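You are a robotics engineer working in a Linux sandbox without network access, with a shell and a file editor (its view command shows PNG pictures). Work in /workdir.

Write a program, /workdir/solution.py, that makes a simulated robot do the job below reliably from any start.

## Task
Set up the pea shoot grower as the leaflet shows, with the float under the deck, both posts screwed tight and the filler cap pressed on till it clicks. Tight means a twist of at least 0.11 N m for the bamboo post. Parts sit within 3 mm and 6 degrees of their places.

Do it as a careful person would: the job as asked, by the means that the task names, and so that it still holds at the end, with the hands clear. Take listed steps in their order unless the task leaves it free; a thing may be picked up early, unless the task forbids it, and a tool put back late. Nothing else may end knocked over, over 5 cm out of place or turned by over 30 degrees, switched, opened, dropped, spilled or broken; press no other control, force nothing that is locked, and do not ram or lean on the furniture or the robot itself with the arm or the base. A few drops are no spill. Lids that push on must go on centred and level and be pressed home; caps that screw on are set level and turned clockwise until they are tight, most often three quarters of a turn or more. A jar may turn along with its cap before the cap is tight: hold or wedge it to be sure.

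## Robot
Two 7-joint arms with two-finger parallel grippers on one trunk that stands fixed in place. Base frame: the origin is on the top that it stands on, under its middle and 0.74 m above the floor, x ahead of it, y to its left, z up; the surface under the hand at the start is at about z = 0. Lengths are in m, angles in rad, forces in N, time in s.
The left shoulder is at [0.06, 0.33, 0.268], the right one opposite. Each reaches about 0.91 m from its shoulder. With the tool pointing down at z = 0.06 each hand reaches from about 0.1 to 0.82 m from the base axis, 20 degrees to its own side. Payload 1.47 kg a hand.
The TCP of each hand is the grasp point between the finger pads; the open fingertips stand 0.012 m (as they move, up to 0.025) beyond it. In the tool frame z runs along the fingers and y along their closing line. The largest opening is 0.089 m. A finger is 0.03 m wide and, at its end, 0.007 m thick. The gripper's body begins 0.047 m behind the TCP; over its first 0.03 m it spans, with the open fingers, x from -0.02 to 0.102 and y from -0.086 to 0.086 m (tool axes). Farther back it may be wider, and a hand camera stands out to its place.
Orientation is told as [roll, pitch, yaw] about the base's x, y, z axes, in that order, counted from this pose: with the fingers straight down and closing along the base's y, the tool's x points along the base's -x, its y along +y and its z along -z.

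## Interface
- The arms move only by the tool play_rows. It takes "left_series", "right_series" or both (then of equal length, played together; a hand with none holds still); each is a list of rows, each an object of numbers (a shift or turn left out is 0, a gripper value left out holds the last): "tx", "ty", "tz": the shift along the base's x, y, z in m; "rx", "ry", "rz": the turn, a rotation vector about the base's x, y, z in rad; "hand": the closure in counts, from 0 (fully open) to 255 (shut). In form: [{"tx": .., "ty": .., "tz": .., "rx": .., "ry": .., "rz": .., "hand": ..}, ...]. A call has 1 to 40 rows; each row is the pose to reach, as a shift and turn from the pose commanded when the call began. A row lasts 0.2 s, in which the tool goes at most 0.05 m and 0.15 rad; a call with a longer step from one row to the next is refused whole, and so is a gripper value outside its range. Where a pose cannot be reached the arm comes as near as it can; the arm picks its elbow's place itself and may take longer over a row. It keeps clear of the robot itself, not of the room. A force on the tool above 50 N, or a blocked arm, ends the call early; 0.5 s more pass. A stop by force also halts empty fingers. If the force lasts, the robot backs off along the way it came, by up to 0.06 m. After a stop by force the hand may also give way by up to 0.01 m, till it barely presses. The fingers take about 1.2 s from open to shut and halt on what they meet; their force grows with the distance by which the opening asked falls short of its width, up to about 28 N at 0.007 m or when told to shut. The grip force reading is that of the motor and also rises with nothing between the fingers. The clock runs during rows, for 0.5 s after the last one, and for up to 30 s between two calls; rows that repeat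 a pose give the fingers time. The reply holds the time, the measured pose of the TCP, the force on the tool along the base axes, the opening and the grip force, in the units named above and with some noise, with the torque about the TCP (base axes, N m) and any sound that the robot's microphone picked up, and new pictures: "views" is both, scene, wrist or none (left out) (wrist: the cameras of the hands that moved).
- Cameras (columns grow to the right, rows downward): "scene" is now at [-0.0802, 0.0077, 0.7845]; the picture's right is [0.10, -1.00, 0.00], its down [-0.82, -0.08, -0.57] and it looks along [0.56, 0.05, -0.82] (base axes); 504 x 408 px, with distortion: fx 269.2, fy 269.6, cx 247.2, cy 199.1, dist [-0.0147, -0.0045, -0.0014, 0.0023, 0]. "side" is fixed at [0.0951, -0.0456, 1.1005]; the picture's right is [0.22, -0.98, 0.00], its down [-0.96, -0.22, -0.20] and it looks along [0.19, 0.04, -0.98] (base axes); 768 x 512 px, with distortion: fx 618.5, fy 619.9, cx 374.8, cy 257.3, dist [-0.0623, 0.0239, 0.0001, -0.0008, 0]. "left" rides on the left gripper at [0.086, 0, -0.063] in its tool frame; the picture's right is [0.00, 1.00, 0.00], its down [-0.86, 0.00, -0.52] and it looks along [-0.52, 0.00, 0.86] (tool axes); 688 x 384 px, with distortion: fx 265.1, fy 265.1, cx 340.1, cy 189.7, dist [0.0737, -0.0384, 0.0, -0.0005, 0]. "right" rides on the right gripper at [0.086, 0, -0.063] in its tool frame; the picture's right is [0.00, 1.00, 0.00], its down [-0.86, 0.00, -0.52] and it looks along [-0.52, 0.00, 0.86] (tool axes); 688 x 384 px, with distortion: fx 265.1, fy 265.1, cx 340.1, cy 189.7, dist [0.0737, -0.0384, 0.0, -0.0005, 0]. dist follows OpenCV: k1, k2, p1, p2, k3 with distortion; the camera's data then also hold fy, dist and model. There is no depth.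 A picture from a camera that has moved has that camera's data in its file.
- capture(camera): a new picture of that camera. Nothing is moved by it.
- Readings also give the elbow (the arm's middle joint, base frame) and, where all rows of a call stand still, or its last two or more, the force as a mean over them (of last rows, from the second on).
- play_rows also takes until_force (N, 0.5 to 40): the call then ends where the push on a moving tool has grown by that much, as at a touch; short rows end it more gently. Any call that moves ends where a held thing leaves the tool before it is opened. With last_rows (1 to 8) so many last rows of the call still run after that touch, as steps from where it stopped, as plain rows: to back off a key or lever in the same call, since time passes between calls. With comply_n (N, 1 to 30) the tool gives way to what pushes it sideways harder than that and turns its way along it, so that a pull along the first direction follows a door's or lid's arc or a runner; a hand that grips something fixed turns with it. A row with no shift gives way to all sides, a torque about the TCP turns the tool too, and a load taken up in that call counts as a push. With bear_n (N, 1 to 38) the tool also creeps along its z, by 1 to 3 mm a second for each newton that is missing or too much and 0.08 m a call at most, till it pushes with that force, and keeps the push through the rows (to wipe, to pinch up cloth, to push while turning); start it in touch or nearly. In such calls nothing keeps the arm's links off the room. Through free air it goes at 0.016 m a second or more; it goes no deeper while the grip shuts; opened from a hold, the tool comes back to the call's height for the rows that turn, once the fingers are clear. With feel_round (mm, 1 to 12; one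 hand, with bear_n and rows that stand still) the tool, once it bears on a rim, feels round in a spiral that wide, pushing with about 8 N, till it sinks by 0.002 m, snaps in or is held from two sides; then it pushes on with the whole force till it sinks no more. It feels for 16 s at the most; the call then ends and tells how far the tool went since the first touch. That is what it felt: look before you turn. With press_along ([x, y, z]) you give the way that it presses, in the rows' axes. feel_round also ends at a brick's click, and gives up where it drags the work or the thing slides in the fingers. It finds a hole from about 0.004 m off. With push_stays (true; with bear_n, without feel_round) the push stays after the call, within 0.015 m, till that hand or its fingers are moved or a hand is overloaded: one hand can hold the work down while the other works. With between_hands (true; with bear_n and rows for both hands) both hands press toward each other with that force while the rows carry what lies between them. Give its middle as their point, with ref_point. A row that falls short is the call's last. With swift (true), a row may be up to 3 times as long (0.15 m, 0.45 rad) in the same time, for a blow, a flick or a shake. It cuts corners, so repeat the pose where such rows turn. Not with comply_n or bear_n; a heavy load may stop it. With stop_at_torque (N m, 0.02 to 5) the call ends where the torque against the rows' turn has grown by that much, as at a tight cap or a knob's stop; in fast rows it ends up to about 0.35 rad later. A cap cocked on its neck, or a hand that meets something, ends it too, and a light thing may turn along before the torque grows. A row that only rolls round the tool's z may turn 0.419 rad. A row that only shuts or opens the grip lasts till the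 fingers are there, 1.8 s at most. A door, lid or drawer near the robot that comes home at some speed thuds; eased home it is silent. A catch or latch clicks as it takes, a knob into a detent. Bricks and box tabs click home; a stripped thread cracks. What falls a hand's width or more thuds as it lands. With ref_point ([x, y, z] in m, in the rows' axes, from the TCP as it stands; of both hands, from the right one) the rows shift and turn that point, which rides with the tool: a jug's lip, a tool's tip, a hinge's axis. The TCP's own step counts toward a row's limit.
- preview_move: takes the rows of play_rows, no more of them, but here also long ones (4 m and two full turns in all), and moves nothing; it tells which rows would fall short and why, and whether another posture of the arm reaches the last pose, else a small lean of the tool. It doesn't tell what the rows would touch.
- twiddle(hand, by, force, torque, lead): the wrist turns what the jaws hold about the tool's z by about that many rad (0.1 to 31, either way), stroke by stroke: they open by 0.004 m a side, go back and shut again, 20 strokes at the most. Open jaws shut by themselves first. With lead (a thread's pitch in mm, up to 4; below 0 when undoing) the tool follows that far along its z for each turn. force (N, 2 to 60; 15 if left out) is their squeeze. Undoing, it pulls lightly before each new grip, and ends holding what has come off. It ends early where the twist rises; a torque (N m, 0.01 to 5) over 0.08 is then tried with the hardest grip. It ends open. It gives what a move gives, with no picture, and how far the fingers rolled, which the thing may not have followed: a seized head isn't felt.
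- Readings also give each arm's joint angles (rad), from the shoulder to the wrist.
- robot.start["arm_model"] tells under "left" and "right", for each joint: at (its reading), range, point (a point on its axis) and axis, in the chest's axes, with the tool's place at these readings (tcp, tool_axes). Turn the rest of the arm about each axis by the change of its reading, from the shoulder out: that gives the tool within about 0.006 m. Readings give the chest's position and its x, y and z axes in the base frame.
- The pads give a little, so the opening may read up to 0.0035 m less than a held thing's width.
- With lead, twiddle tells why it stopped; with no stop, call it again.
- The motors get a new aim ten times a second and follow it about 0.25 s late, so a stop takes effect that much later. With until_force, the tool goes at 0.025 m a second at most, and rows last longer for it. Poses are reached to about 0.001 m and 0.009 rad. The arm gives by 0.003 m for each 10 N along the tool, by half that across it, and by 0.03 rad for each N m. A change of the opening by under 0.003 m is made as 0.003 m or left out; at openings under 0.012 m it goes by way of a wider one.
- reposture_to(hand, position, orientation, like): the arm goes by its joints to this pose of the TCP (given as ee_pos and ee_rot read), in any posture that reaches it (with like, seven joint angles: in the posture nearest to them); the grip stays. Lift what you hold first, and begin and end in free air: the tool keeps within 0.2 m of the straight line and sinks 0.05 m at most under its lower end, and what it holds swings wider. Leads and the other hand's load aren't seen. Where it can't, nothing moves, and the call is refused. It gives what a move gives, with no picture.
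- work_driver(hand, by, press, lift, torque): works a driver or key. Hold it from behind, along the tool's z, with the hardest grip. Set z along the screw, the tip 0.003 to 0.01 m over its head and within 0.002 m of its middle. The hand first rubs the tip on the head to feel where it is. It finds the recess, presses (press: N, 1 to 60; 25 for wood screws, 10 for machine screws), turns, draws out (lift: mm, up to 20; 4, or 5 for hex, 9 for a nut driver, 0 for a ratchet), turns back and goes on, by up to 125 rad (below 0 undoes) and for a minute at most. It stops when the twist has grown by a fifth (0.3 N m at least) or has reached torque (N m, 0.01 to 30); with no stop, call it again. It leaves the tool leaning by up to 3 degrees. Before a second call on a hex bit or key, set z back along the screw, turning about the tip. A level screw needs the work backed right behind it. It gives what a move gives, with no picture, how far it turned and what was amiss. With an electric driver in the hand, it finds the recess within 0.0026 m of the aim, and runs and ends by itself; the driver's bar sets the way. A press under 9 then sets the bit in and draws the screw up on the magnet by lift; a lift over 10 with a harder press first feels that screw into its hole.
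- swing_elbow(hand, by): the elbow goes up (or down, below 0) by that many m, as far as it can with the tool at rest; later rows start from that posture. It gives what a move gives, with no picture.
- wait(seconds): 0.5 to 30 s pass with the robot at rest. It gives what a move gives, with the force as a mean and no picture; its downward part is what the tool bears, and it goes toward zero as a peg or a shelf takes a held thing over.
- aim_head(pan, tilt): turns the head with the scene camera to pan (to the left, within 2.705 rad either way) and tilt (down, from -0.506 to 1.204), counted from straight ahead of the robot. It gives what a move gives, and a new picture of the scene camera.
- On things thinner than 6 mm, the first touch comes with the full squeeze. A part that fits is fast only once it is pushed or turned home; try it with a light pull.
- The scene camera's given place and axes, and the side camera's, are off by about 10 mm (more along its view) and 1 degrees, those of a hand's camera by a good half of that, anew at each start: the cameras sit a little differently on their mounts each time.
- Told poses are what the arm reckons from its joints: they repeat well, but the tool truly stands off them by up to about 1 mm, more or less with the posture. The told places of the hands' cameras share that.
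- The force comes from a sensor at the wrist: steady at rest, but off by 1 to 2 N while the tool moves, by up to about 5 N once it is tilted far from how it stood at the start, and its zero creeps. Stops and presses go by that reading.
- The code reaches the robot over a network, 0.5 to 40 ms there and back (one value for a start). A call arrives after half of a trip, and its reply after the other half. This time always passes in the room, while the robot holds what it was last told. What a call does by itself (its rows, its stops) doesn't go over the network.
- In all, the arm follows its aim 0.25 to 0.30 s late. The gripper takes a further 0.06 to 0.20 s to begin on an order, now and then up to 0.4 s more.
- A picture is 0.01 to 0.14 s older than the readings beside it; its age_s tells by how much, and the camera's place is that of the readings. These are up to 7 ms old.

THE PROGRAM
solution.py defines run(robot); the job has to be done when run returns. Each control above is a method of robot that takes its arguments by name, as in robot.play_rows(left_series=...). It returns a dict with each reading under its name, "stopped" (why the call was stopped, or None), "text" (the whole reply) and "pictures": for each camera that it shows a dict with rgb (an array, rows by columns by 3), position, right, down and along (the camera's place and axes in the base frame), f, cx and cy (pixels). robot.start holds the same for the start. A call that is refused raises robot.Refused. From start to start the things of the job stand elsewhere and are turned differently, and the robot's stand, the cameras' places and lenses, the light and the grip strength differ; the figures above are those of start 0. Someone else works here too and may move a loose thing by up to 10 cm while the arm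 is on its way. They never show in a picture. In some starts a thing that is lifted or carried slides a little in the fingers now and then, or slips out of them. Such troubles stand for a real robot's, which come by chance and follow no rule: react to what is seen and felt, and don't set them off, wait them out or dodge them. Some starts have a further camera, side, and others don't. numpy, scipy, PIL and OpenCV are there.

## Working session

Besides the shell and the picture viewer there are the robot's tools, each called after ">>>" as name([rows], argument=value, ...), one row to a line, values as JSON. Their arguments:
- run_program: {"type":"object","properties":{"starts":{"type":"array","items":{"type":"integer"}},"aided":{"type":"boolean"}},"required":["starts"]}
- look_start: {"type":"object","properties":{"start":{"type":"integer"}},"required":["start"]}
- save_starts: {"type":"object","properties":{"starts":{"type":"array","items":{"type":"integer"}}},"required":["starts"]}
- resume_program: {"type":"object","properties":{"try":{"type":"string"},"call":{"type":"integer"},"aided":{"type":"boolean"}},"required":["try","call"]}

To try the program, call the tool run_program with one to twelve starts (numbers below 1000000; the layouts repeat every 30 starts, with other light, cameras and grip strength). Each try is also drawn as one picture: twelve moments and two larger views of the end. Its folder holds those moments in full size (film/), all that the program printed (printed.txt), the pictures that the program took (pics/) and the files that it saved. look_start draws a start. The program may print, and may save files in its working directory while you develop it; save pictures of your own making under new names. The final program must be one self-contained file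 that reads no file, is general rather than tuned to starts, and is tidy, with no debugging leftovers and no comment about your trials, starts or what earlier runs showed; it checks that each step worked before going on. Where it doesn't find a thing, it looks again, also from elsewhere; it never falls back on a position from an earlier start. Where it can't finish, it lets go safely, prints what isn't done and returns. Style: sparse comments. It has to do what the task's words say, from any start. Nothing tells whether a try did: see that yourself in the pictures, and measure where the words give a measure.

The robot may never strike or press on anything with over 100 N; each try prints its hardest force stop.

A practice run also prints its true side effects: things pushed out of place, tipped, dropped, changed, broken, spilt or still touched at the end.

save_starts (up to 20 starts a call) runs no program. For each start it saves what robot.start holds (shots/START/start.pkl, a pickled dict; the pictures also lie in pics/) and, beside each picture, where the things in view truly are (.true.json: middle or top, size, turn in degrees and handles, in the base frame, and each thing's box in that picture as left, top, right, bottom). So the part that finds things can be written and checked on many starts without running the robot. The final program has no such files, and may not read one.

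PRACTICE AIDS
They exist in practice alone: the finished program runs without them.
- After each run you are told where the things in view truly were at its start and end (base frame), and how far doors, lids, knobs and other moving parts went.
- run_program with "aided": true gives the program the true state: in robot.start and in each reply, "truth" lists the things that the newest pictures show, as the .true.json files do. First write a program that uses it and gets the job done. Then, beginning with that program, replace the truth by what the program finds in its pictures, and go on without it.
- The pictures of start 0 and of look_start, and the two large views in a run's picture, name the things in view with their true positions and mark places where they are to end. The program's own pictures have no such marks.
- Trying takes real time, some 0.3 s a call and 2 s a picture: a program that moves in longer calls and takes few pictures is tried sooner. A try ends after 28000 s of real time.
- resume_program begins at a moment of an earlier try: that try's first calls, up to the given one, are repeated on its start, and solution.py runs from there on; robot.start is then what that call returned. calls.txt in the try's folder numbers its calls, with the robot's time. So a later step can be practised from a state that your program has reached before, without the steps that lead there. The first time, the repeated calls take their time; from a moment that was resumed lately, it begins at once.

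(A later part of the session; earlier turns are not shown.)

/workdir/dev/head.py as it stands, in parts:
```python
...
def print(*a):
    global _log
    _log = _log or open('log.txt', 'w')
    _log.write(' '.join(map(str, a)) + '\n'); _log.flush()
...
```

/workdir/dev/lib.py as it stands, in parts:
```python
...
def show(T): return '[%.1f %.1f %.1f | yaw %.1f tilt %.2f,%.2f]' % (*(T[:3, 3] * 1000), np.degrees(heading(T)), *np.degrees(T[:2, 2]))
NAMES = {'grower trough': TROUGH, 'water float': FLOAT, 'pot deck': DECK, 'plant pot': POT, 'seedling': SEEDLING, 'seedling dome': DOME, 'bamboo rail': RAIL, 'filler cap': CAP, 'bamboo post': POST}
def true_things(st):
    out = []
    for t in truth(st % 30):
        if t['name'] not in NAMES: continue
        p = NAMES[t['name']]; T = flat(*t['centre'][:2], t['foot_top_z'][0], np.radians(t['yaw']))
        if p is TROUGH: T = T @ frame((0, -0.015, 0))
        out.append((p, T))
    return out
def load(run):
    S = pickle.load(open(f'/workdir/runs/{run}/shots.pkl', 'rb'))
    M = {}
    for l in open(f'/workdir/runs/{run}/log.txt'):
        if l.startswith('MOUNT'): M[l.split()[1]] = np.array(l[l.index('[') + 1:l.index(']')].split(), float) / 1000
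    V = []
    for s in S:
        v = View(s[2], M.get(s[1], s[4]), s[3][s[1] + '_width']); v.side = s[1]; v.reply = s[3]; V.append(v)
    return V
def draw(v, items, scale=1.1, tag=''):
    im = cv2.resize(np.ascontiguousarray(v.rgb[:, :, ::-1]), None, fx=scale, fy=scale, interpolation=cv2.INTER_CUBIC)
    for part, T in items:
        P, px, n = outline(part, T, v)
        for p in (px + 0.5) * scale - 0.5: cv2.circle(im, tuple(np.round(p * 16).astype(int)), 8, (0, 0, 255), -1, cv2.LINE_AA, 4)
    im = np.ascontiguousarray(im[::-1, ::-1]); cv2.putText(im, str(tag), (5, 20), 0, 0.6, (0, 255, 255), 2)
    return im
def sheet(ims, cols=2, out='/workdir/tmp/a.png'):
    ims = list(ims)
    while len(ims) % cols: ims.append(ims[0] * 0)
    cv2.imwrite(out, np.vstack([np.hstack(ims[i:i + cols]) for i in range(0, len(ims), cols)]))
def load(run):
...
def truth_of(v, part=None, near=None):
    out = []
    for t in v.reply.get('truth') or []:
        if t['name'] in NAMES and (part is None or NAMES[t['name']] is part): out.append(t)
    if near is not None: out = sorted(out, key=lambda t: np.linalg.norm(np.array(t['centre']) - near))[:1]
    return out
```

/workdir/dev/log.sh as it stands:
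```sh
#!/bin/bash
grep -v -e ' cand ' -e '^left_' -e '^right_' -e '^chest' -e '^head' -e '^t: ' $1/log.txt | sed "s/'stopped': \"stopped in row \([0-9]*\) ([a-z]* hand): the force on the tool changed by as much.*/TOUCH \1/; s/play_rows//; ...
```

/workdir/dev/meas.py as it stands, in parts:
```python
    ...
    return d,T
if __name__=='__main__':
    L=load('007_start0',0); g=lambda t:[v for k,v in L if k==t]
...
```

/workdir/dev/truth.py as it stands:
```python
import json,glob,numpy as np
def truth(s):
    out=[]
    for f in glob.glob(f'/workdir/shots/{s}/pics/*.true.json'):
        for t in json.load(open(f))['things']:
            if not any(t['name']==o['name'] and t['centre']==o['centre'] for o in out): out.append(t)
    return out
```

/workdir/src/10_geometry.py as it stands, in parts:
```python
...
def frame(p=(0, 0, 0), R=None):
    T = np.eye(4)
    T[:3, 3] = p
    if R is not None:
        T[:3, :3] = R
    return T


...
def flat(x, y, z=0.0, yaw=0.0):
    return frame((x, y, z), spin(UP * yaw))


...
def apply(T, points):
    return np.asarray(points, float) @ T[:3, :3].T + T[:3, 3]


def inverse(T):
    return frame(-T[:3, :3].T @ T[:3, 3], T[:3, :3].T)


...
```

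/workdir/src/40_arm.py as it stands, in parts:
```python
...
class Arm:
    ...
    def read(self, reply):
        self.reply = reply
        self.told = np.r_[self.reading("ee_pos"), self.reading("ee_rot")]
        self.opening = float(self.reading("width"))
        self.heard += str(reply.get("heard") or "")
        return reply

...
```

View /workdir/tmp/a.png

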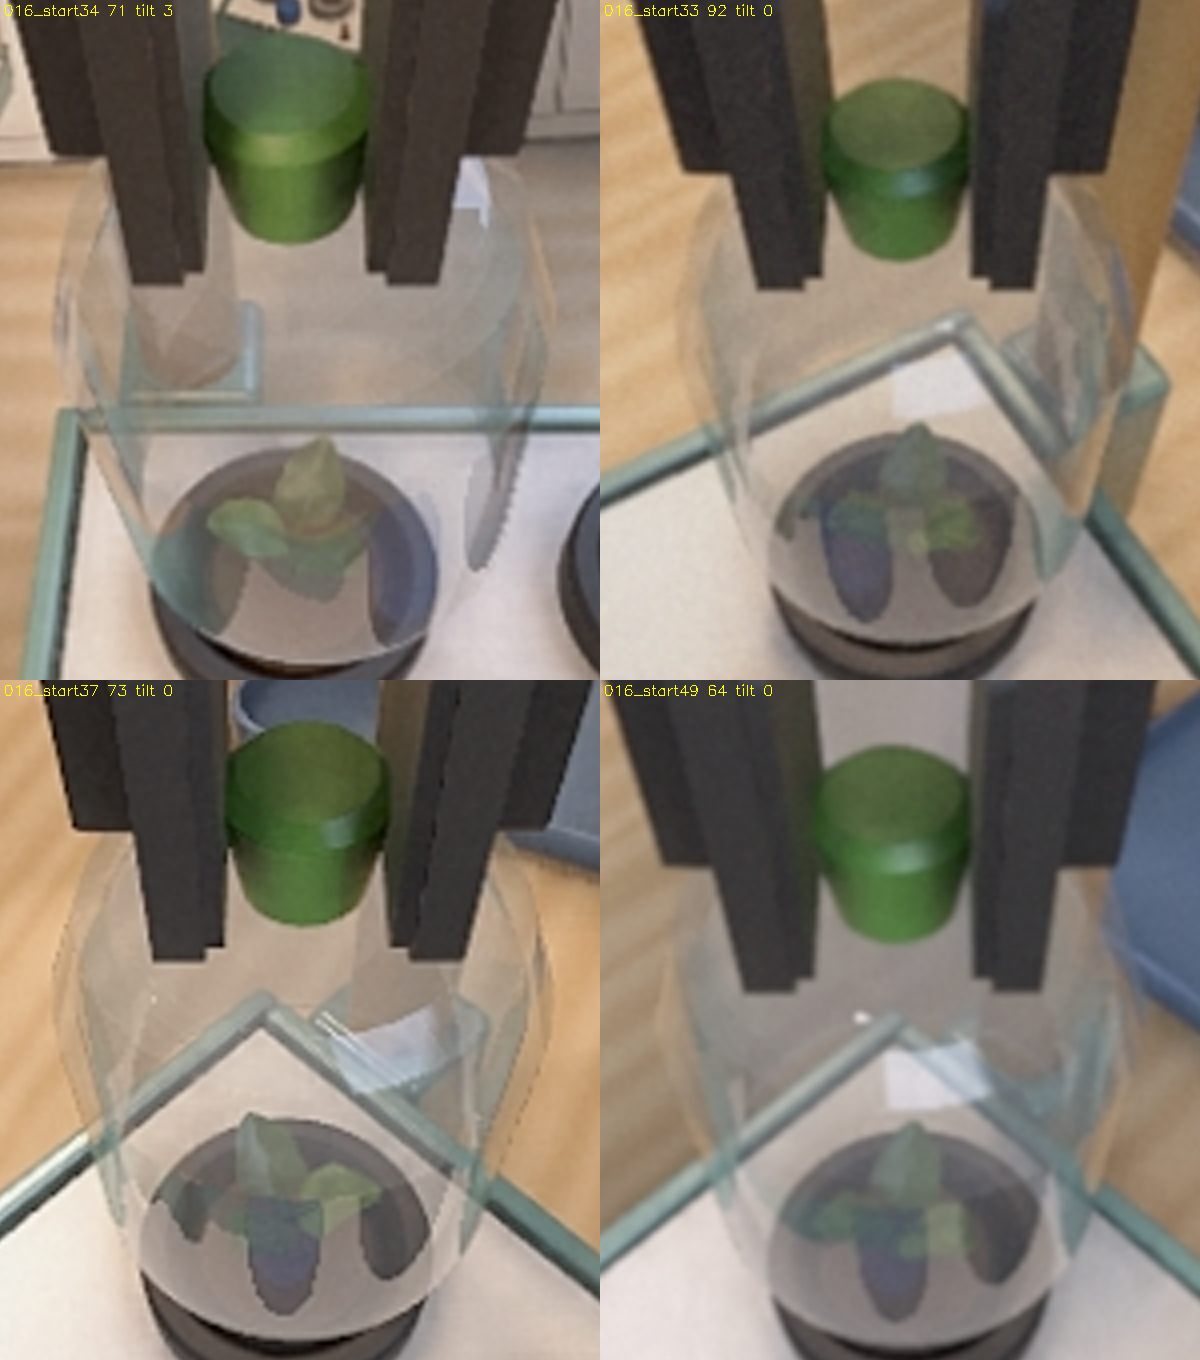

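```bash
cd /workdir; bash dev/log.sh runs/016_start33 | awk '/== rail/{c++} c==1' | grep -v -e ' bias' -e '^    ' | cut -c1-175 | head -30; python3 - <<'E'
exec(open('/workdir/dev/lib.py').read())
import re
for run,name,part in [('016_start33','rail',RAIL),('016_start33','deck',DECK),('016_start34','deck',DECK)]:
    V=load(run)
    L=open(f'/workdir/runs/{run}/log.txt').read()
    seg=L.split('== '+name)[1].split('== ')[0]
    for m in re.finditer(r'view (\d+).*\n  in hand(.*)\n  track trough (.*) share',seg):
        v=V[int(m.group(1))]
        t=truth_of(v,part)[0]; tr=truth_of(v,TROUGH)[0]
        T=flat(*tr['centre'][:2],0,np.radians(tr['yaw']))@frame((0,-0.015,0))
        print(run,m.group(1),'rel',(apply(inverse(T),t['centre'])*1000).round(1),t['yaw'],t['tilt'],'trough true',show(T)[:26],'bel',m.group(3)[:28], [ (apply(inverse(T),p['centre'])*1000).round(1)[:2] for p in truth_of(v,POST)] if part is RAIL else '')
E
```

```text
== rail
STATE 280
#281 t812  {R: 23} -> [0.3769, -0.2601, 0.2874] [0.007, 0.005, -1.906] F [0.6, 0.6, 0.1] M [-0.07, 0.09, 0.0] w 0.0258 0.1  
#282 t815  {R: 12} -> [0.3601, -0.4016, 0.329] [0.0, 0.0, -0.599] F [1.0, 0.5, -0.2] M [-0.09, 0.16, 0.01] w 0.0258 0.1  
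  plan 0.10 left [329.7 337.5 38.4 | yaw -93.3 tilt 0.00,0.00] [363.0 72.8 214.1 | yaw 169.1 tilt 0.00,0.00]
#284 t821  {L: 23} -> [0.3401, 0.3572, 0.1542] [0.0, 0.0, -2.936] F [0.3, 1.0, 0.7] M [-0.14, 0.0, 0.0] w 0.0425 0.1  
#285 t824  {L: 13} -> [0.33, 0.3361, 0.0712] [0.005, 0.0, -1.63] F [0.27, 1.04, 0.45] M [-0.17, -0.01, 0.0] w 0.0428 0.1  
  close look [329.1 316.6 12.8 | yaw 86.7 tilt 0.06,-0.54] share 0.97 colour 0.62 moved 1.0
#286 t825  {L: 1} -> [0.3311, 0.3356, 0.0588] [-0.005, 0.009, -1.63] F [0.0, 1.1, 0.4] M [-0.17, -0.02, 0.0] w 0.0428 0.0  
#287 t826  {L: 5, 'until_force': 4} -> [0.3307, 0.3342, 0.0392] [-0.005, 0.007, -1.63] F [0.1, 1.0, 0.6] M [-0.16, -0.03, 0.01] w 0.0428 0.1  
#288 t828  {L: 2} -> [0.3317, 0.3343, 0.0394] [-0.004, 0.009, -1.63] F [0.09, 1.11, 0.66] M [-0.18, -0.01, 0.01] w 0.0241 28.0  
#289 t834  {L: 27} -> [0.363, 0.0717, 0.2408] [-0.003, 0.002, 2.955] F [0.25, 1.02, 0.02] M [-0.16, 0.0, 0.0] w 0.0241 27.6  
  in hand [0.  0.3 0.2] [0.  0.3 0.1] share 0.50
  track trough [329.2 3.5 0.2 | yaw -10.7 tilt 0.00,0.00] share 0.89 moved 1.6
#290 t835  {L: 1} -> [0.3621, 0.0703, 0.2408] [0.0, -0.007, 2.955] F [0.3, 1.0, 0.0] M [-0.17, 0.0, 0.01] w 0.0241 27.9  
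#291 t838  {L: 20, 'until_force': 3.5} -> [0.3619, 0.0708, 0.2291] [0.0, -0.009, 2.953] F [-0.9, 0.7, 0.3] M [-0.18, 0.01, -0.04] w 0.0241 27.3  {TOUCH 10
  lowered to [-0.3 -0.2 14.8 | yaw -0.1 tilt 0.29,0.07]
#292 t838  {L: 2} -> [0.3623, 0.0712, 0.241] [0.0, -0.007, 2.955] F [0.1, 0.9, 0.0] M [-0.15, -0.03, 0.0] w 0.0241 27.9  
#293 t840  {L: 3} -> [0.3623, 0.0712, 0.2408] [-0.002, -0.007, 2.955] F [0.07, 1.0, 0.04] M [-0.17, -0.02, -0.01] w 0.0241 27.9  
  in hand [-0.2  0.   0.2] [-0. -0.  0.] share 0.49
  track trough [329.2 3.5 0.0 | yaw -10.6 tilt 0.00,0.00] share 0.82 moved 0.0
#294 t841  {L: 1} -> [0.3632, 0.0702, 0.2408] [0.0, -0.007, 2.955] F [0.2, 0.9, 0.0] M [-0.14, -0.02, -0.01] w 0.0241 27.9  
#295 t843  {L: 20, 'until_force': 3.5} -> [0.364, 0.0694, 0.2326] [-0.002, -0.005, 2.955] F [-0.3, 1.3, 1.4] M [-0.18, -0.09, 0.02] w 0.0241 28.0  {TOUCH 9
  lowered to [1.3 -0.8 18.4 | yaw -0.1 tilt 0.08,-0.00]
#296 t844  {L: 1} -> [0.3629, 0.0693, 0.2398] [-0.008, -0.007, 2.955] F [0.0, 0.7, 0.2] M [-0.12, -0.03, -0.01] w 0.0241 27.9  
#297 t845  {L: 3} -> [0.3632, 0.0707, 0.2394] [-0.002, -0.007, 2.955] F [0.12, 1.03, 0.0] M [-0.17, -0.02, 0.0] w 0.0241 27.4  
  in hand [ 0.1 -0.   0. ] [-0.   0.3 -0. ] share 0.52
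  track trough [329.2 3.5 0.0 | yaw -10.6 tilt 0.00,0.00] share 0.85 moved 0.0
#298 t846  {L: 1} -> [0.3621, 0.0708, 0.2394] [-0.002, -0.007, 2.955] F [0.1, 1.1, 0.1] M [-0.18, -0.02, 0.0] w 0.0241 27.8  
#299 t848  {L: 19, 'until_force': 3.5} -> [0.3622, 0.0705, 0.2295] [-0.002, -0.007, 2.953] F [-0.8, 1.1, 0.1] M [-0.16, 0.02, -0.02] w 0.0241 27.6  {TOUCH 9
016_start33 101 rel [  1.7  74.4 220. ] 169.0 0 trough true [328.1 2.3 0.0 | yaw -11.0 bel [329.2 3.5 0.2 | yaw -10.7 t [array([99.7, 73.1]), array([-100.7,   71.8])]
016_start33 102 rel [  0.7  74.2 220. ] 169.0 1 trough true [328.1 2.3 0.0 | yaw -11.0 bel [329.2 3.5 0.0 | yaw -10.6 t [array([99.7, 73.1]), array([-100.7,   71.8])]
016_start33 103 rel [  1.9  73.4 218. ] 169.0 1 trough true [328.1 2.3 0.0 | yaw -11.0 bel [329.2 3.5 0.0 | yaw -10.6 t [array([99.7, 73.1]), array([-100.7,   71.8])]
016_start33 104 rel [  2.9  73.6 220. ] 169.0 1 trough true [328.1 2.3 0.0 | yaw -11.0 bel [329.1 3.6 0.0 | yaw -10.6 t [array([99.7, 73.1]), array([-100.7,   71.8])]
016_start33 111 rel [ -0.1  73.1 220. ] 170.0 1 trough true [328.1 2.3 0.0 | yaw -11.0 bel [327.5 3.6 -0.0 | yaw -10.6  [array([99.7, 73.1]), array([-100.7,   71.8])]
016_start33 26 rel [ -0.7   1.7 109. ] -10.0 0 trough true [328.4 0.2 0.0 | yaw -10.0 bel [327.0 2.1 0.1 | yaw -10.0 t 
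016_start33 27 rel [ -0.5   0.7 109. ] -10.0 1 trough true [328.4 0.2 0.0 | yaw -10.0 bel [326.7 2.1 0.1 | yaw -10.0 t 
016_start33 28 rel [ -1.7   1.5 109. ] -10.0 1 trough true [328.4 0.2 0.0 | yaw -10.0 bel [326.6 2.2 0.0 | yaw -10.0 t 
016_start33 29 rel [  0.6  -0.1 110. ] -11.0 4 trough true [328.4 0.2 0.0 | yaw -10.0 bel [326.7 2.1 -0.0 | yaw -10.0  
016_start33 36 rel [  1.6   0.1 111. ] -10.0 1 trough true [328.4 0.2 0.0 | yaw -10.0 bel [327.3 1.8 0.1 | yaw -10.0 t 
016_start34 26 rel [  0.1  -1.  109. ] -95.0 1 trough true [331.0 35.0 0.0 | yaw -94. bel [330.5 34.9 -0.1 | yaw -94.6 
016_start34 27 rel [  0.1  -1.  109. ] -95.0 1 trough true [331.0 35.0 0.0 | yaw -94. bel [330.7 34.8 0.0 | yaw -94.7  
016_start34 28 rel [ -0.9  -1.1 110. ] -95.0 2 trough true [331.0 35.0 0.0 | yaw -94. bel [330.2 34.8 -0.0 | yaw -94.7 
016_start34 29 rel [ -0.9  -0.1 111. ] -94.0 0 trough true [331.0 35.0 0.0 | yaw -94. bel [330.4 34.7 0.0 | yaw -94.7  
016_start34 36 rel [ -1.    0.9 111. ] -94.0 1 trough true [331.0 35.0 0.0 | yaw -94. bel [330.6 35.3 -0.1 | yaw -94.6 
```

```bash
cd /workdir; cat > solution.py <<'E'
def run(robot):
    def p(tag, r): print(tag, r['t'], r['left_ee_pos'], r['left_ee_rot'], r['left_contact_force'], r['left_torque'], (r['stopped'] or '')[:90])
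    p('start', robot.start)
    down = lambda n: [{"tz": -0.0015 * (k + 1)} for k in range(n)]
    for name, dx, dy, o in [('c1', 0, 0, dict(comply_n=1, until_force=6)), ('c1 y+1', 0, 0.001, dict(comply_n=1, until_force=6)), ('c2 y+1', 0, 0.001, dict(comply_n=2, until_force=6))]:
        r = robot.wait(seconds=0.5)
        s = robot.start['left_ee_pos']; h = r['left_ee_pos']
        r = robot.play_rows(left_series=[{"tz": s[2] - h[2] - 0.02}, {"tx": s[0] - h[0] + dx, "ty": s[1] - h[1] + dy, "tz": s[2] - h[2] - 0.02}])
        p(' at', r)
        try:
            p(name, robot.play_rows(left_series=down(12), **o))
        except robot.Refused as e: print(name, 'refused', e)
E
```

```text
(no output)
```

>>> resume_program(try="016_start33", call=43)

```text
start 33: the program ran to its end; ended at 126 s after 9 calls; force stops 0; side effects: grow deck is still touched; picture: runs/023_start33/film.png
truly, at the start (base frame, m): grower trough middle [0.331, 0.015, 0.043], turned -10.0 degrees; water float middle [0.233, 0.286, 0.045], turned -93.0 degrees; pot deck middle [0.435, 0.31, 0.031], turned -93.0 degrees; plant pot middle [0.352, -0.216, 0.032], turned -98.0 degrees; seedling middle [0.248, -0.202, 0.041], turned -98.0 degrees; seedling dome middle [0.456, -0.229, 0.043], turned -98.0 degrees; plant pot middle [0.341, -0.3, 0.032], turned -98.0 degrees; seedling middle [0.237, -0.286, 0.041], turned -98.0 degrees; seedling dome middle [0.445, -0.314, 0.043], turned -98.0 degrees; plant pot middle [0.33, -0.384, 0.032], turned -98.0 degrees; seedling middle [0.225, -0.37, 0.041], turned -98.0 degrees; seedling dome middle [0.434, -0.398, 0.043], turned -98.0 degrees; bamboo rail middle [0.33, 0.316, 0.018], turned -93.0 degrees; filler cap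 middle [0.229, 0.226, 0.012], turned -93.0 degrees; bamboo post middle [0.24, 0.416, 0.07], turned -93.0 degrees; bamboo post middle [0.237, 0.351, 0.07], turned -93.0 degrees
truly, at the end (base frame, m): grower trough middle [0.331, 0.015, 0.043], turned -10.0 degrees; water float middle [0.361, -0.039, 0.049], turned -59.0 degrees; pot deck middle [0.329, 0.001, 0.079], turned -11.0 degrees; plant pot middle [0.352, -0.216, 0.032], turned -98.0 degrees; seedling middle [0.248, -0.202, 0.041], turned -98.0 degrees; seedling dome middle [0.456, -0.229, 0.043], turned -98.0 degrees; plant pot middle [0.341, -0.3, 0.032], turned -98.0 degrees; seedling middle [0.237, -0.286, 0.041], turned -98.0 degrees; seedling dome middle [0.445, -0.314, 0.043], turned -98.0 degrees; plant pot middle [0.33, -0.384, 0.032], turned -98.0 degrees; seedling middle [0.225, -0.37, 0.041], turned -98.0 degrees; seedling dome middle [0.434, -0.398, 0.043], turned -98.0 degrees; bamboo rail middle [0.33, 0.316, 0.018], turned -93.0 degrees; filler cap middle [0.229, 0.226, 0.012], turned -93.0 degrees; bamboo post middle [0.24, 0.416, 0.07], turned -93.0 degrees; bamboo post middle [0.237, 0.351, 0.07], turned -93.0 degrees
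start 111.5 [0.2832, -0.0202, 0.1354] [0.009, 0.157, 2.067] [-0.1, 0.3, -0.7] [-0.05, 0.05, 0.0] 
 at 113.5 [0.2832, -0.0206, 0.1156] [0.007, 0.156, 2.067] [-0.1, 0.4, -0.8] [-0.07, 0.03, 0.0] 
c1 116.5 [0.2834, -0.0206, 0.1013] [0.002, 0.157, 2.067] [0.2, 0.4, 0.9] [-0.08, 0.11, 0.0] stopped in row 12 (left hand): the force on the tool changed by as much as was asked; the 
 at 118.5 [0.2837, -0.0189, 0.1158] [0.003, 0.157, 2.067] [0.0, 0.5, -0.9] [-0.09, 0.04, 0.0] 
c1 y+1 121.1 [0.2834, -0.0192, 0.103] [-0.017, 0.157, 2.067] [0.0, -0.1, 1.0] [-0.02, -0.07, -0.04] stopped in row 11 (left hand): the force on the tool changed by as much as was asked; the 
 at 123.2 [0.2832, -0.02, 0.115] [-0.014, 0.157, 2.066] [-0.2, 0.4, -0.8] [-0.08, 0.01, 0.0] 
c2 y+1 126.0 [0.2836, -0.0202, 0.1026] [-0.017, 0.159, 2.068] [-0.3, 0.7, 0.6] [-0.09, -0.06, 0.02] stopped in row 12 (left hand): the force on the tool changed by as much as was asked; the
```

```bash
cd /workdir; python3 - <<'E'
exec(open('/workdir/dev/lib.py').read())
V=load('016_start33')
W=load('016_start34')
ims=[draw(V[101],[(TROUGH,flat(.3292,.0035,0,np.radians(-10.7)))],1.1,'33 rail'),draw(V[26],[(TROUGH,flat(.327,.0021,0,np.radians(-10)))],1.1,'33 deck'),
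draw(V[111],[(TROUGH,flat(.3275,.0036,0,np.radians(-10.6)))],1.1,'33 rail 2'),draw(W[26],[(TROUGH,flat(.3305,.0349,0,np.radians(-94.6)))],1.1,'34 deck')]
sheet(ims,2)
E
```

```text
(no output)
```

View /workdir/tmp/a.png

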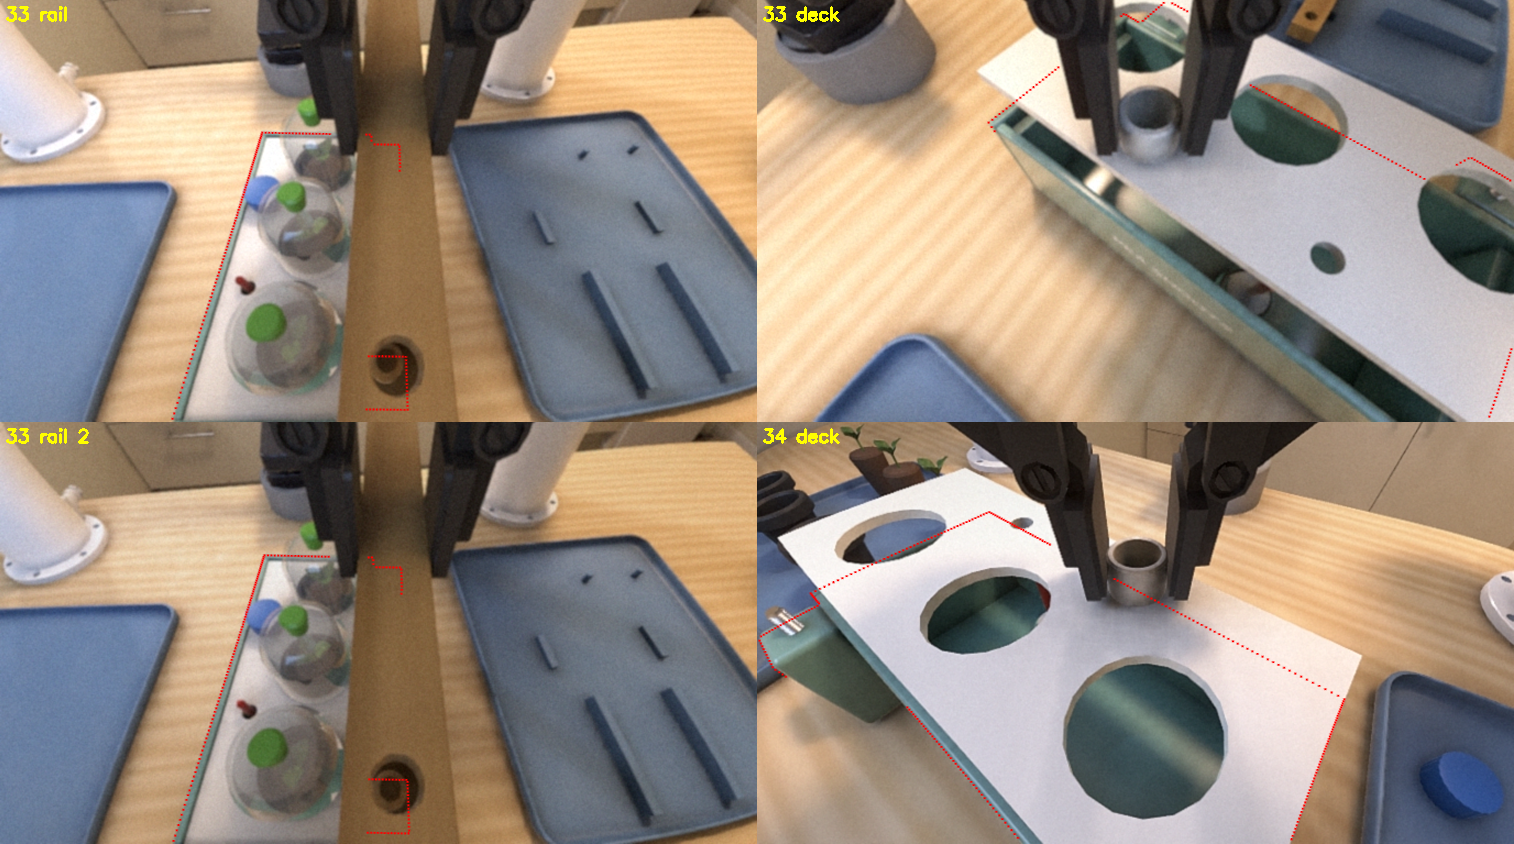

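```bash
cd /workdir; bash dev/log.sh runs/016_start34 | awk '/== deck/{c++} c==1' | grep -B1 -A1 -e TOUCH | cut -c1-175 | head -12; echo; for s in 57 33; do bash dev/log.sh runs/016_start$s | awk '/== filler/{c++} /== post/{c=0} c==1' | grep -e plan -e bear_n -e lowered -e TOUCH -e 'close look' | cut -c1-215 | head -8; echo; done;  bash dev/log.sh runs/016_start35 | awk '/== filler/{c++} c==1' | head -8 | cut -c1-215; for s in 34 37 38 49; do bash dev/log.sh runs/016_start$s | awk '/== filler/{c++} /== post/{c=0} c==1' | grep -e plan -e bear_n -e TOUCH  | cut -c1-215 | head -8; echo; done
```

```text
#43 t109  {L: 1} -> [0.3066, 0.0782, 0.1356] [-0.005, -0.145, -2.553] F [-0.3, 0.2, -0.9] M [0.0, -0.02, 0.03] w 0.0235 27.8  
#44 t114  {L: 25, 'until_force': 3.5} -> [0.3056, 0.0789, 0.1072] [-0.016, -0.139, -2.552] F [-0.4, 0.1, 0.2] M [0.1, 0.01, 0.03] w 0.0235 27.9  {TOUCH 22
  lowered to [-0.3 0.6 5.8 | yaw -0.2 tilt 0.50,-0.08]
--
#47 t117  {L: 1} -> [0.3059, 0.0797, 0.1369] [-0.002, -0.17, -2.552] F [-0.2, 0.3, -1.0] M [0.0, 0.0, 0.03] w 0.0235 27.9  
#48 t122  {L: 27, 'until_force': 3.5} -> [0.3055, 0.0793, 0.1073] [0.007, -0.164, -2.552] F [0.3, 0.4, -0.1] M [0.06, -0.03, 0.1] w 0.0235 27.9  {TOUCH 23
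  lowered to [-0.0 0.4 6.2 | yaw -0.1 tilt 0.06,-0.31]
--
#52 t127  {L: 1} -> [0.3057, 0.0803, 0.1369] [0.016, -0.195, -2.552] F [-0.3, 0.2, -0.9] M [0.02, -0.01, 0.04] w 0.0235 28.1  
#53 t132  {L: 26, 'until_force': 3.5} -> [0.3058, 0.0805, 0.1093] [0.023, -0.201, -2.553] F [-0.4, 0.5, 0.5] M [0.02, -0.02, 0.05] w 0.0235 27.5  {TOUCH 22
  lowered to [-0.4 0.2 8.5 | yaw -0.2 tilt 0.14,0.01]
--

  plan 0.31 left [238.6 313.9 32.6 | yaw 180.0 tilt 8.56,-0.00] [299.2 62.4 105.6 | yaw 132.5 tilt 5.79,-6.31]
  close look [235.3 313.6 3.4 | yaw 0.0 tilt 0.00,0.00] share 0.97 colour 0.34 moved 0.9
  lowered to [0.4 -0.2 -3.2 | yaw -59.8 tilt 0.21,-0.04]
#57 t132  {L: 6, 'bear_n': 14} -> [0.2999, 0.0612, 0.1023] [0.002, -0.159, 2.314] F [-1.04, 0.65, 10.39] M [0.05, 0.06, 0.0] w 0.0307 23.1  
#58 t134  {L: 6, 'bear_n': 20} -> [0.3001, 0.061, 0.0986] [0.014, -0.155, 2.311] F [-1.79, 0.21, 16.51] M [-0.08, 0.21, -0.03] w 0.0307 23.5  
#59 t135  {L: 6, 'bear_n': 26} -> [0.3002, 0.0611, 0.0985] [0.017, -0.155, 2.309] F [-4.94, 1.74, 25.13] M [-0.1, 0.28, -0.07] w 0.0307 23.0  
#63 t145  {L: 19, 'until_force': 3.5} -> [0.237, 0.3141, 0.0309] [0.002, -0.161, 3.138] F [0.5, -0.1, 0.5] M [0.0, 0.06, -0.01] w 0.0304 23.1  {TOUCH 18
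  lowered to [-0.2 -0.2 -1.1 | yaw -0.1 tilt 0.08,0.06]

  plan 0.30 left [230.9 226.9 32.5 | yaw 150.0 tilt 7.42,-4.28] [285.4 -22.7 105.5 | yaw 125.0 tilt 4.92,-7.01]
  close look [227.4 227.9 3.3 | yaw 0.0 tilt 0.00,0.00] share 0.93 colour 0.23 moved 1.4
  lowered to [0.3 -0.1 -2.9 | yaw -14.8 tilt 0.31,-0.21]
#85 t205  {L: 6, 'bear_n': 14} -> [0.2868, -0.0254, 0.105] [0.003, -0.155, 2.183] F [-1.98, 3.56, 12.22] M [0.02, -0.02, -0.01] w 0.0309 27.9  
#86 t207  {L: 6, 'bear_n': 20} -> [0.2869, -0.0256, 0.1045] [0.005, -0.155, 2.183] F [-3.13, 5.14, 18.82] M [0.07, 0.02, -0.01] w 0.0309 27.9  
#87 t209  {L: 6, 'bear_n': 26} -> [0.2876, -0.027, 0.0985] [0.009, -0.15, 2.183] F [-2.71, 4.26, 21.08] M [-0.06, 0.1, -0.03] w 0.0309 27.5  
#91 t218  {L: 18, 'until_force': 3.5} -> [0.23, 0.2249, 0.0306] [-0.002, -0.15, 2.618] F [-0.4, 0.2, 1.2] M [-0.06, -0.06, 0.0] w 0.0309 27.5  {TOUCH 17
  lowered to [-0.1 -0.5 -1.6 | yaw -0.1 tilt -0.29,-0.13]

== filler cap
STATE 50
  plan 0.14 left [254.0 248.3 30.5 | yaw 165.0 tilt 0.00,0.00] [300.2 19.6 103.6 | yaw 133.2 tilt 0.00,0.00]
#52 t136  {L: 21} -> [0.2526, 0.2482, 0.0643] [0.002, -0.002, 2.878] F [0.16, 0.19, -0.13] M [0.02, 0.05, 0.01] w 0.0488 0.1  
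  view 29 left bias [ 1.1  0.2 -0.7 -0.5 -1.8 -0.5]
  close look [253.7 248.3 3.4 | yaw 0.0 tilt 0.00,0.00] share 0.87 colour 0.45 moved 0.3
#53 t137  {L: 1} -> [0.2528, 0.2479, 0.052] [0.002, -0.003, 2.876] F [0.4, 0.0, -0.3] M [0.03, 0.07, 0.0] w 0.0488 0.1  
#54 t139  {L: 6, 'until_force': 4} -> [0.2529, 0.2478, 0.0314] [0.002, -0.002, 2.876] F [0.4, 0.3, 0.7] M [-0.04, 0.1, 0.0] w 0.0488 0.1  {TOUCH 6
  plan 0.11 left [255.4 248.0 31.0 | yaw 165.0 tilt 0.00,0.00] [303.6 75.3 103.9 | yaw 145.6 tilt 0.00,0.00]
#85 t200  {L: 6, 'bear_n': 14} -> [0.3033, 0.0751, 0.1023] [0.004, -0.007, 2.54] F [-3.76, 2.21, 11.7] M [0.15, 0.0, 0.04] w 0.0304 27.9  {'heard': 'snap'}

  plan 0.29 left [192.7 173.1 30.5 | yaw 135.0 tilt 0.00,0.00] [254.7 -119.1 103.0 | yaw 112.6 tilt 0.00,0.00]
#74 t185  {L: 6, 'bear_n': 14} -> [0.2548, -0.1224, 0.0989] [-0.002, 0.021, 1.965] F [-2.61, 5.7, 10.97] M [0.16, 0.12, 0.01] w 0.0307 28.0  
#75 t186  {L: 6, 'bear_n': 20} -> [0.2548, -0.1225, 0.0987] [-0.003, 0.022, 1.965] F [-4.39, 10.19, 19.48] M [0.17, 0.09, 0.02] w 0.0307 27.7  
#76 t188  {L: 6, 'bear_n': 26} -> [0.2547, -0.1223, 0.0975] [-0.003, 0.024, 1.965] F [-5.56, 13.14, 24.47] M [0.18, 0.11, 0.0] w 0.0307 27.7  {'heard': 'snap'}

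  plan 0.88 left [204.7 287.4 34.0 | yaw -150.0 tilt 14.66,8.47] [352.0 97.1 107.0 | yaw 177.0 tilt 16.91,-0.88]
#59 t141  {L: 6, 'bear_n': 14} -> [0.3523, 0.0956, 0.1071] [-0.004, -0.309, 3.1] F [-3.7, 2.48, 12.24] M [0.13, 0.1, -0.04] w 0.0308 27.5  
#60 t143  {L: 6, 'bear_n': 20} -> [0.3525, 0.0957, 0.1068] [-0.002, -0.309, 3.1] F [-5.17, 2.76, 18.83] M [0.13, 0.12, -0.04] w 0.0308 28.0  
#61 t145  {L: 6, 'bear_n': 26} -> [0.3529, 0.0956, 0.1008] [-0.004, -0.309, 3.1] F [-4.9, 3.43, 21.58] M [0.21, 0.17, -0.04] w 0.0308 27.8  {'heard': 'snap'}

  plan 0.61 left [201.3 351.7 34.4 | yaw 180.0 tilt 16.93,-0.00] [270.5 123.7 106.5 | yaw 132.4 tilt 11.41,-12.51]
#59 t139  {L: 6, 'bear_n': 14} -> [0.27, 0.1234, 0.1061] [-0.007, -0.321, 2.316] F [-1.3, 3.64, 10.99] M [0.12, 0.23, 0.06] w 0.0308 27.7  {'heard': 'snap'}
```

```bash
cd /workdir; bash dev/log.sh runs/016_start35 | awk '/== filler/{c++} c==1' | grep -e plan -e TOUCH -e 'close look' -e '^filler' | cut -c1-200; python3 - <<'E'
exec(open('/workdir/dev/lib.py').read())
V=load('016_start35')
print([ (t['name'],t['centre'],t['foot_top_z']) for t in truth_of(V[29],CAP)], V[29].tool[:3,3], V[29].reply['left_ee_pos'])
sheet([draw(V[29],[(CAP,flat(.2537,.2483,.0034))],1.6,'35')],1)
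E
```

```text
  plan 0.14 left [254.0 248.3 30.5 | yaw 165.0 tilt 0.00,0.00] [300.2 19.6 103.6 | yaw 133.2 tilt 0.00,0.00]
  close look [253.7 248.3 3.4 | yaw 0.0 tilt 0.00,0.00] share 0.87 colour 0.45 moved 0.3
#54 t139  {L: 6, 'until_force': 4} -> [0.2529, 0.2478, 0.0314] [0.002, -0.002, 2.876] F [0.4, 0.3, 0.7] M [-0.04, 0.1, 0.0] w 0.0488 0.1  {TOUCH 6
filler cap: the fingers met something
  plan 0.13 left [253.5 246.3 30.3 | yaw 165.0 tilt 0.00,0.00] [300.6 19.8 103.6 | yaw 133.2 tilt 0.00,0.00]
  close look [253.1 246.7 3.2 | yaw 0.0 tilt 0.00,0.00] share 0.92 colour 0.42 moved 0.5
#64 t163  {L: 6, 'until_force': 4} -> [0.2511, 0.2463, 0.0311] [0.002, 0.0, 2.883] F [1.0, 0.6, 0.7] M [-0.05, 0.07, 0.03] w 0.0488 0.0  {TOUCH 6
filler cap: the fingers met something
  plan 0.11 left [253.8 245.3 30.3 | yaw 165.0 tilt 0.00,0.00] [300.2 19.6 103.4 | yaw 133.2 tilt 0.00,0.00]
  close look [253.5 245.0 3.2 | yaw 0.0 tilt 0.00,0.00] share 0.81 colour 0.46 moved 0.4
#74 t186  {L: 6, 'until_force': 4} -> [0.2518, 0.2456, 0.0309] [0.001, 0.0, 2.883] F [0.5, 0.3, -0.4] M [-0.04, 0.08, 0.02] w 0.0488 0.2  {TOUCH 6
filler cap: the fingers met something
  plan 0.11 left [253.4 243.7 30.4 | yaw 165.0 tilt 0.00,0.00] [300.1 19.8 103.2 | yaw 133.2 tilt 0.00,0.00]
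  close look [253.2 243.5 3.3 | yaw 0.0 tilt 0.00,0.00] share 0.82 colour 0.22 moved 0.3
#84 t210  {L: 6, 'until_force': 4} -> [0.252, 0.2437, 0.031] [-0.002, -0.002, 2.881] F [0.4, 0.1, 0.3] M [0.02, 0.06, 0.01] w 0.0488 0.1  {TOUCH 6
filler cap: the fingers met something
[('filler cap', [0.252, 0.249, 0.012], [0.004, 0.019])] [0.25 0.25 0.06] [0.2526, 0.2482, 0.0643]
```

View /workdir/tmp/a.png

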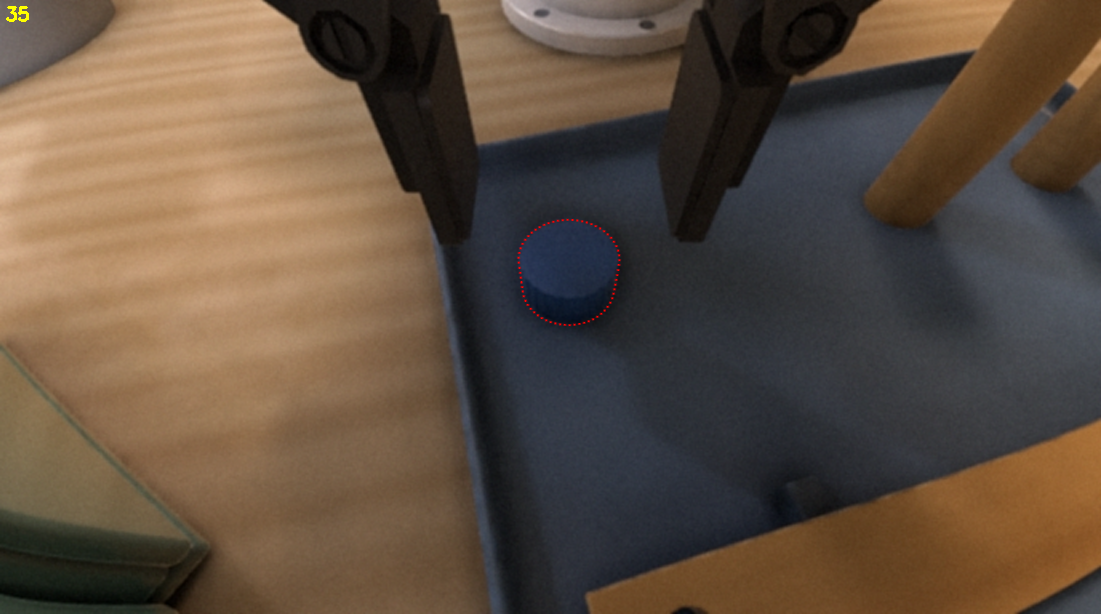

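```bash
cd /workdir; cat > dev/final.py <<'E'
exec(open('/workdir/dev/lib.py').read())
def report(things):
    tr=[t for t in things if t['name']=='grower trough'][0]
    best=None
    for dy in np.arange(-0.5,0.51,0.1):
        T=flat(*tr['centre'][:2],0,np.radians(tr['yaw']+dy))@frame((0,-0.015,0))
        e=sum(min(np.linalg.norm(apply(inverse(T),t['centre'])[:2]*1000-s) for s in np.array(STUDS))**2 for t in things if t['name']=='bamboo post')
        if best is None or e<best[0]: best=(e,T)
    T=best[1]; out=[]
    seats={FLOAT:[(*STEM,49)],DECK:[(0,0,75)],CAP:[(*NECK,84)],POST:[(*s,138) for s in STUDS],POT:[(*s,53) for s in POT_SEATS],SEEDLING:[(*s,66) for s in POT_SEATS],DOME:[(*s,147) for s in POT_SEATS],RAIL:[(0,72.8,194)]}
    seats[DOME]=[(*s,108) for s in POT_SEATS]; seats[RAIL]=[(0,72.8,193.5)]
    for p in seats:
        for t in things:
            if NAMES.get(t['name']) is p:
                q=apply(inverse(T),t['centre'])*1000; d=min((q-s for s in np.array(seats[p])),key=np.linalg.norm)
                out.append('%s(%.1f,%.1f,%.0f%s)'%(p.name[:4],*d,' t%d'%t['tilt'] if t.get('tilt') else '')+('!!' if np.linalg.norm(d)>2.6 else ''))
    return ' '.join(out)
if __name__=='__main__':
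  for run in sys.argv[1:]:
    S=pickle.load(open(f'/workdir/runs/{run}/shots.pkl','rb'))
    th=max((s[3].get('truth') or [] for s in S[-3:]),key=len)
    print(run, report(th) if th else 'no truth')
E
python3 dev/final.py 016_start33 016_start34 016_start37 016_start49 016_start38
```

```text
016_start33 floa(-0.4,-0.7,0) deck(0.8,-0.1,0) fill(0.8,-1.3,0) post(0.1,-0.4,0) post(-0.3,-0.3,0) pot(0.9,0.4,0) pot(1.4,-0.0,0) pot(1.4,-0.8,0) seed(2.2,1.1,0) seed(1.0,1.2,0) seed(2.1,-0.4,0) dome(1.2,1.0,0) dome(2.3,-0.6,0) dome(0.9,0.4,0) rail(-56.0,235.9,-176)!!
016_start34 floa(0.2,0.4,-0) deck(0.9,1.0,-0) fill(1.6,0.1,-0) post(0.6,-0.4,-0) post(0.2,-1.0,-0) pot(2.4,0.3,-0) pot(1.0,1.1,-0) pot(1.7,1.0,-0) seed(3.3,1.3,-0)!! seed(1.0,1.1,-0) seed(0.7,0.9,-0) dome(1.3,1.2,-0) dome(0.9,2.1,-0) dome(2.6,2.0,-0)!! rail(0.4,0.3,21 t3)!!
016_start37 floa(1.1,-0.4,-0) deck(1.0,-0.8,-0) fill(1.6,-1.0,-0) post(0.8,-0.5,-0) post(0.3,-1.3,-0) pot(1.2,0.1,-0) pot(1.3,0.5,-0) pot(0.9,-0.5,-0) seed(1.2,0.1,-0) seed(2.8,2.1,-0)!! seed(1.0,1.7,-0) dome(0.8,1.0,-0) dome(2.2,0.8,-0) dome(0.9,-0.5,-0) rail(-146.3,263.7,-176)!!
016_start49 floa(1.5,-0.2,0) deck(0.7,0.0,0) fill(-0.1,-0.4,0) post(0.4,-1.0,0) post(0.2,-1.4,0) pot(2.6,0.8,0)!! pot(-0.6,1.3,0) pot(1.0,0.0,0) seed(-0.6,0.3,0) seed(1.0,1.0,0) seed(3.6,-0.2,0)!! dome(0.3,2.4,0) dome(0.0,0.0,0) dome(2.6,1.8,0)!! rail(-24.6,209.3,-176)!!
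016_start38 floa(-1.3,-0.1,0) deck(-0.2,-0.8,0) fill(-0.5,-0.1,0) post(0.0,-0.5,0) post(0.3,-0.6,0) pot(0.7,-0.8,0) pot(-1.0,1.4,0) pot(0.3,-1.2,0) seed(0.5,256.3,-46 t84)!! seed(-0.4,0.6,0) seed(0.3,-1.2,0) dome(-133.8,117.1,-65)!! dome(-182.7,186.6,-65)!! dome(-230.8,256.7,-65)!! rail(163.6,-309.3,-176)!!
```

```bash
cd /workdir; for s in 33 38 49; do echo "-- $s"; grep -m6 'cand pot' runs/016_start$s/log.txt; done; python3 - <<'E'
exec(open('/workdir/dev/lib.py').read())
ims=[]
for s in (33,38):
    V=load(f'016_start{s}')
    for i in (8,9): ims.append(draw(V[i],[(p,T) for p,T in true_things(s) if p is POT],1.0,f'{s} {i}'))
sheet(ims,2)
E
```

```text
-- 33
    cand pot [341.1 -299.5 3.9 | yaw 0.0 tilt 0.00,0.00] share 1.00 colour 0.34
    cand pot [318.9 -385.0 3.9 | yaw 0.0 tilt 0.00,0.00] share 0.27 colour 0.32
    cand pot [353.5 -209.7 3.8 | yaw 0.0 tilt 0.00,0.00] share 0.26 colour 0.32
    cand pot [329.8 -383.6 3.7 | yaw 0.0 tilt 0.00,0.00] share 0.92 colour 0.34
    cand pot [323.0 -302.7 4.2 | yaw 0.0 tilt 0.00,0.00] share 0.26 colour 0.28
    cand pot [338.6 -207.6 4.0 | yaw 0.0 tilt 0.00,0.00] share 0.28 colour 0.26
-- 38
    cand pot [298.7 -304.7 3.4 | yaw 0.0 tilt 0.00,0.00] share 0.99 colour 0.34
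    cand pot [297.2 -220.1 3.1 | yaw 0.0 tilt 0.00,0.00] share 1.00 colour 0.33
    cand pot [283.7 -124.4 4.3 | yaw 0.0 tilt 0.00,0.00] share 0.23 colour 0.32
    cand pot [263.1 -111.3 4.1 | yaw 0.0 tilt 0.00,0.00] share 0.20 colour 0.26
    cand pot [270.5 -207.7 4.2 | yaw 0.0 tilt 0.00,0.00] share 0.12 colour 0.22
    cand pot [280.3 -306.2 4.0 | yaw 0.0 tilt 0.00,0.00] share 0.14 colour 0.23
-- 49
    cand pot [304.4 -265.2 3.0 | yaw 0.0 tilt 0.00,0.00] share 1.00 colour 0.35
    cand pot [282.0 -88.6 3.9 | yaw 0.0 tilt 0.00,0.00] share 0.24 colour 0.35
    cand pot [322.9 -164.7 3.2 | yaw 0.0 tilt 0.00,0.00] share 0.92 colour 0.29
    cand pot [302.6 -135.8 3.9 | yaw 0.0 tilt 0.00,0.00] share 0.23 colour 0.26
    cand pot [189.9 -671.7 4.2 | yaw 0.0 tilt 0.00,0.00] share 0.30 colour 0.29
    cand pot [279.6 -263.7 4.0 | yaw 0.0 tilt 0.00,0.00] share 0.16 colour 0.25
```

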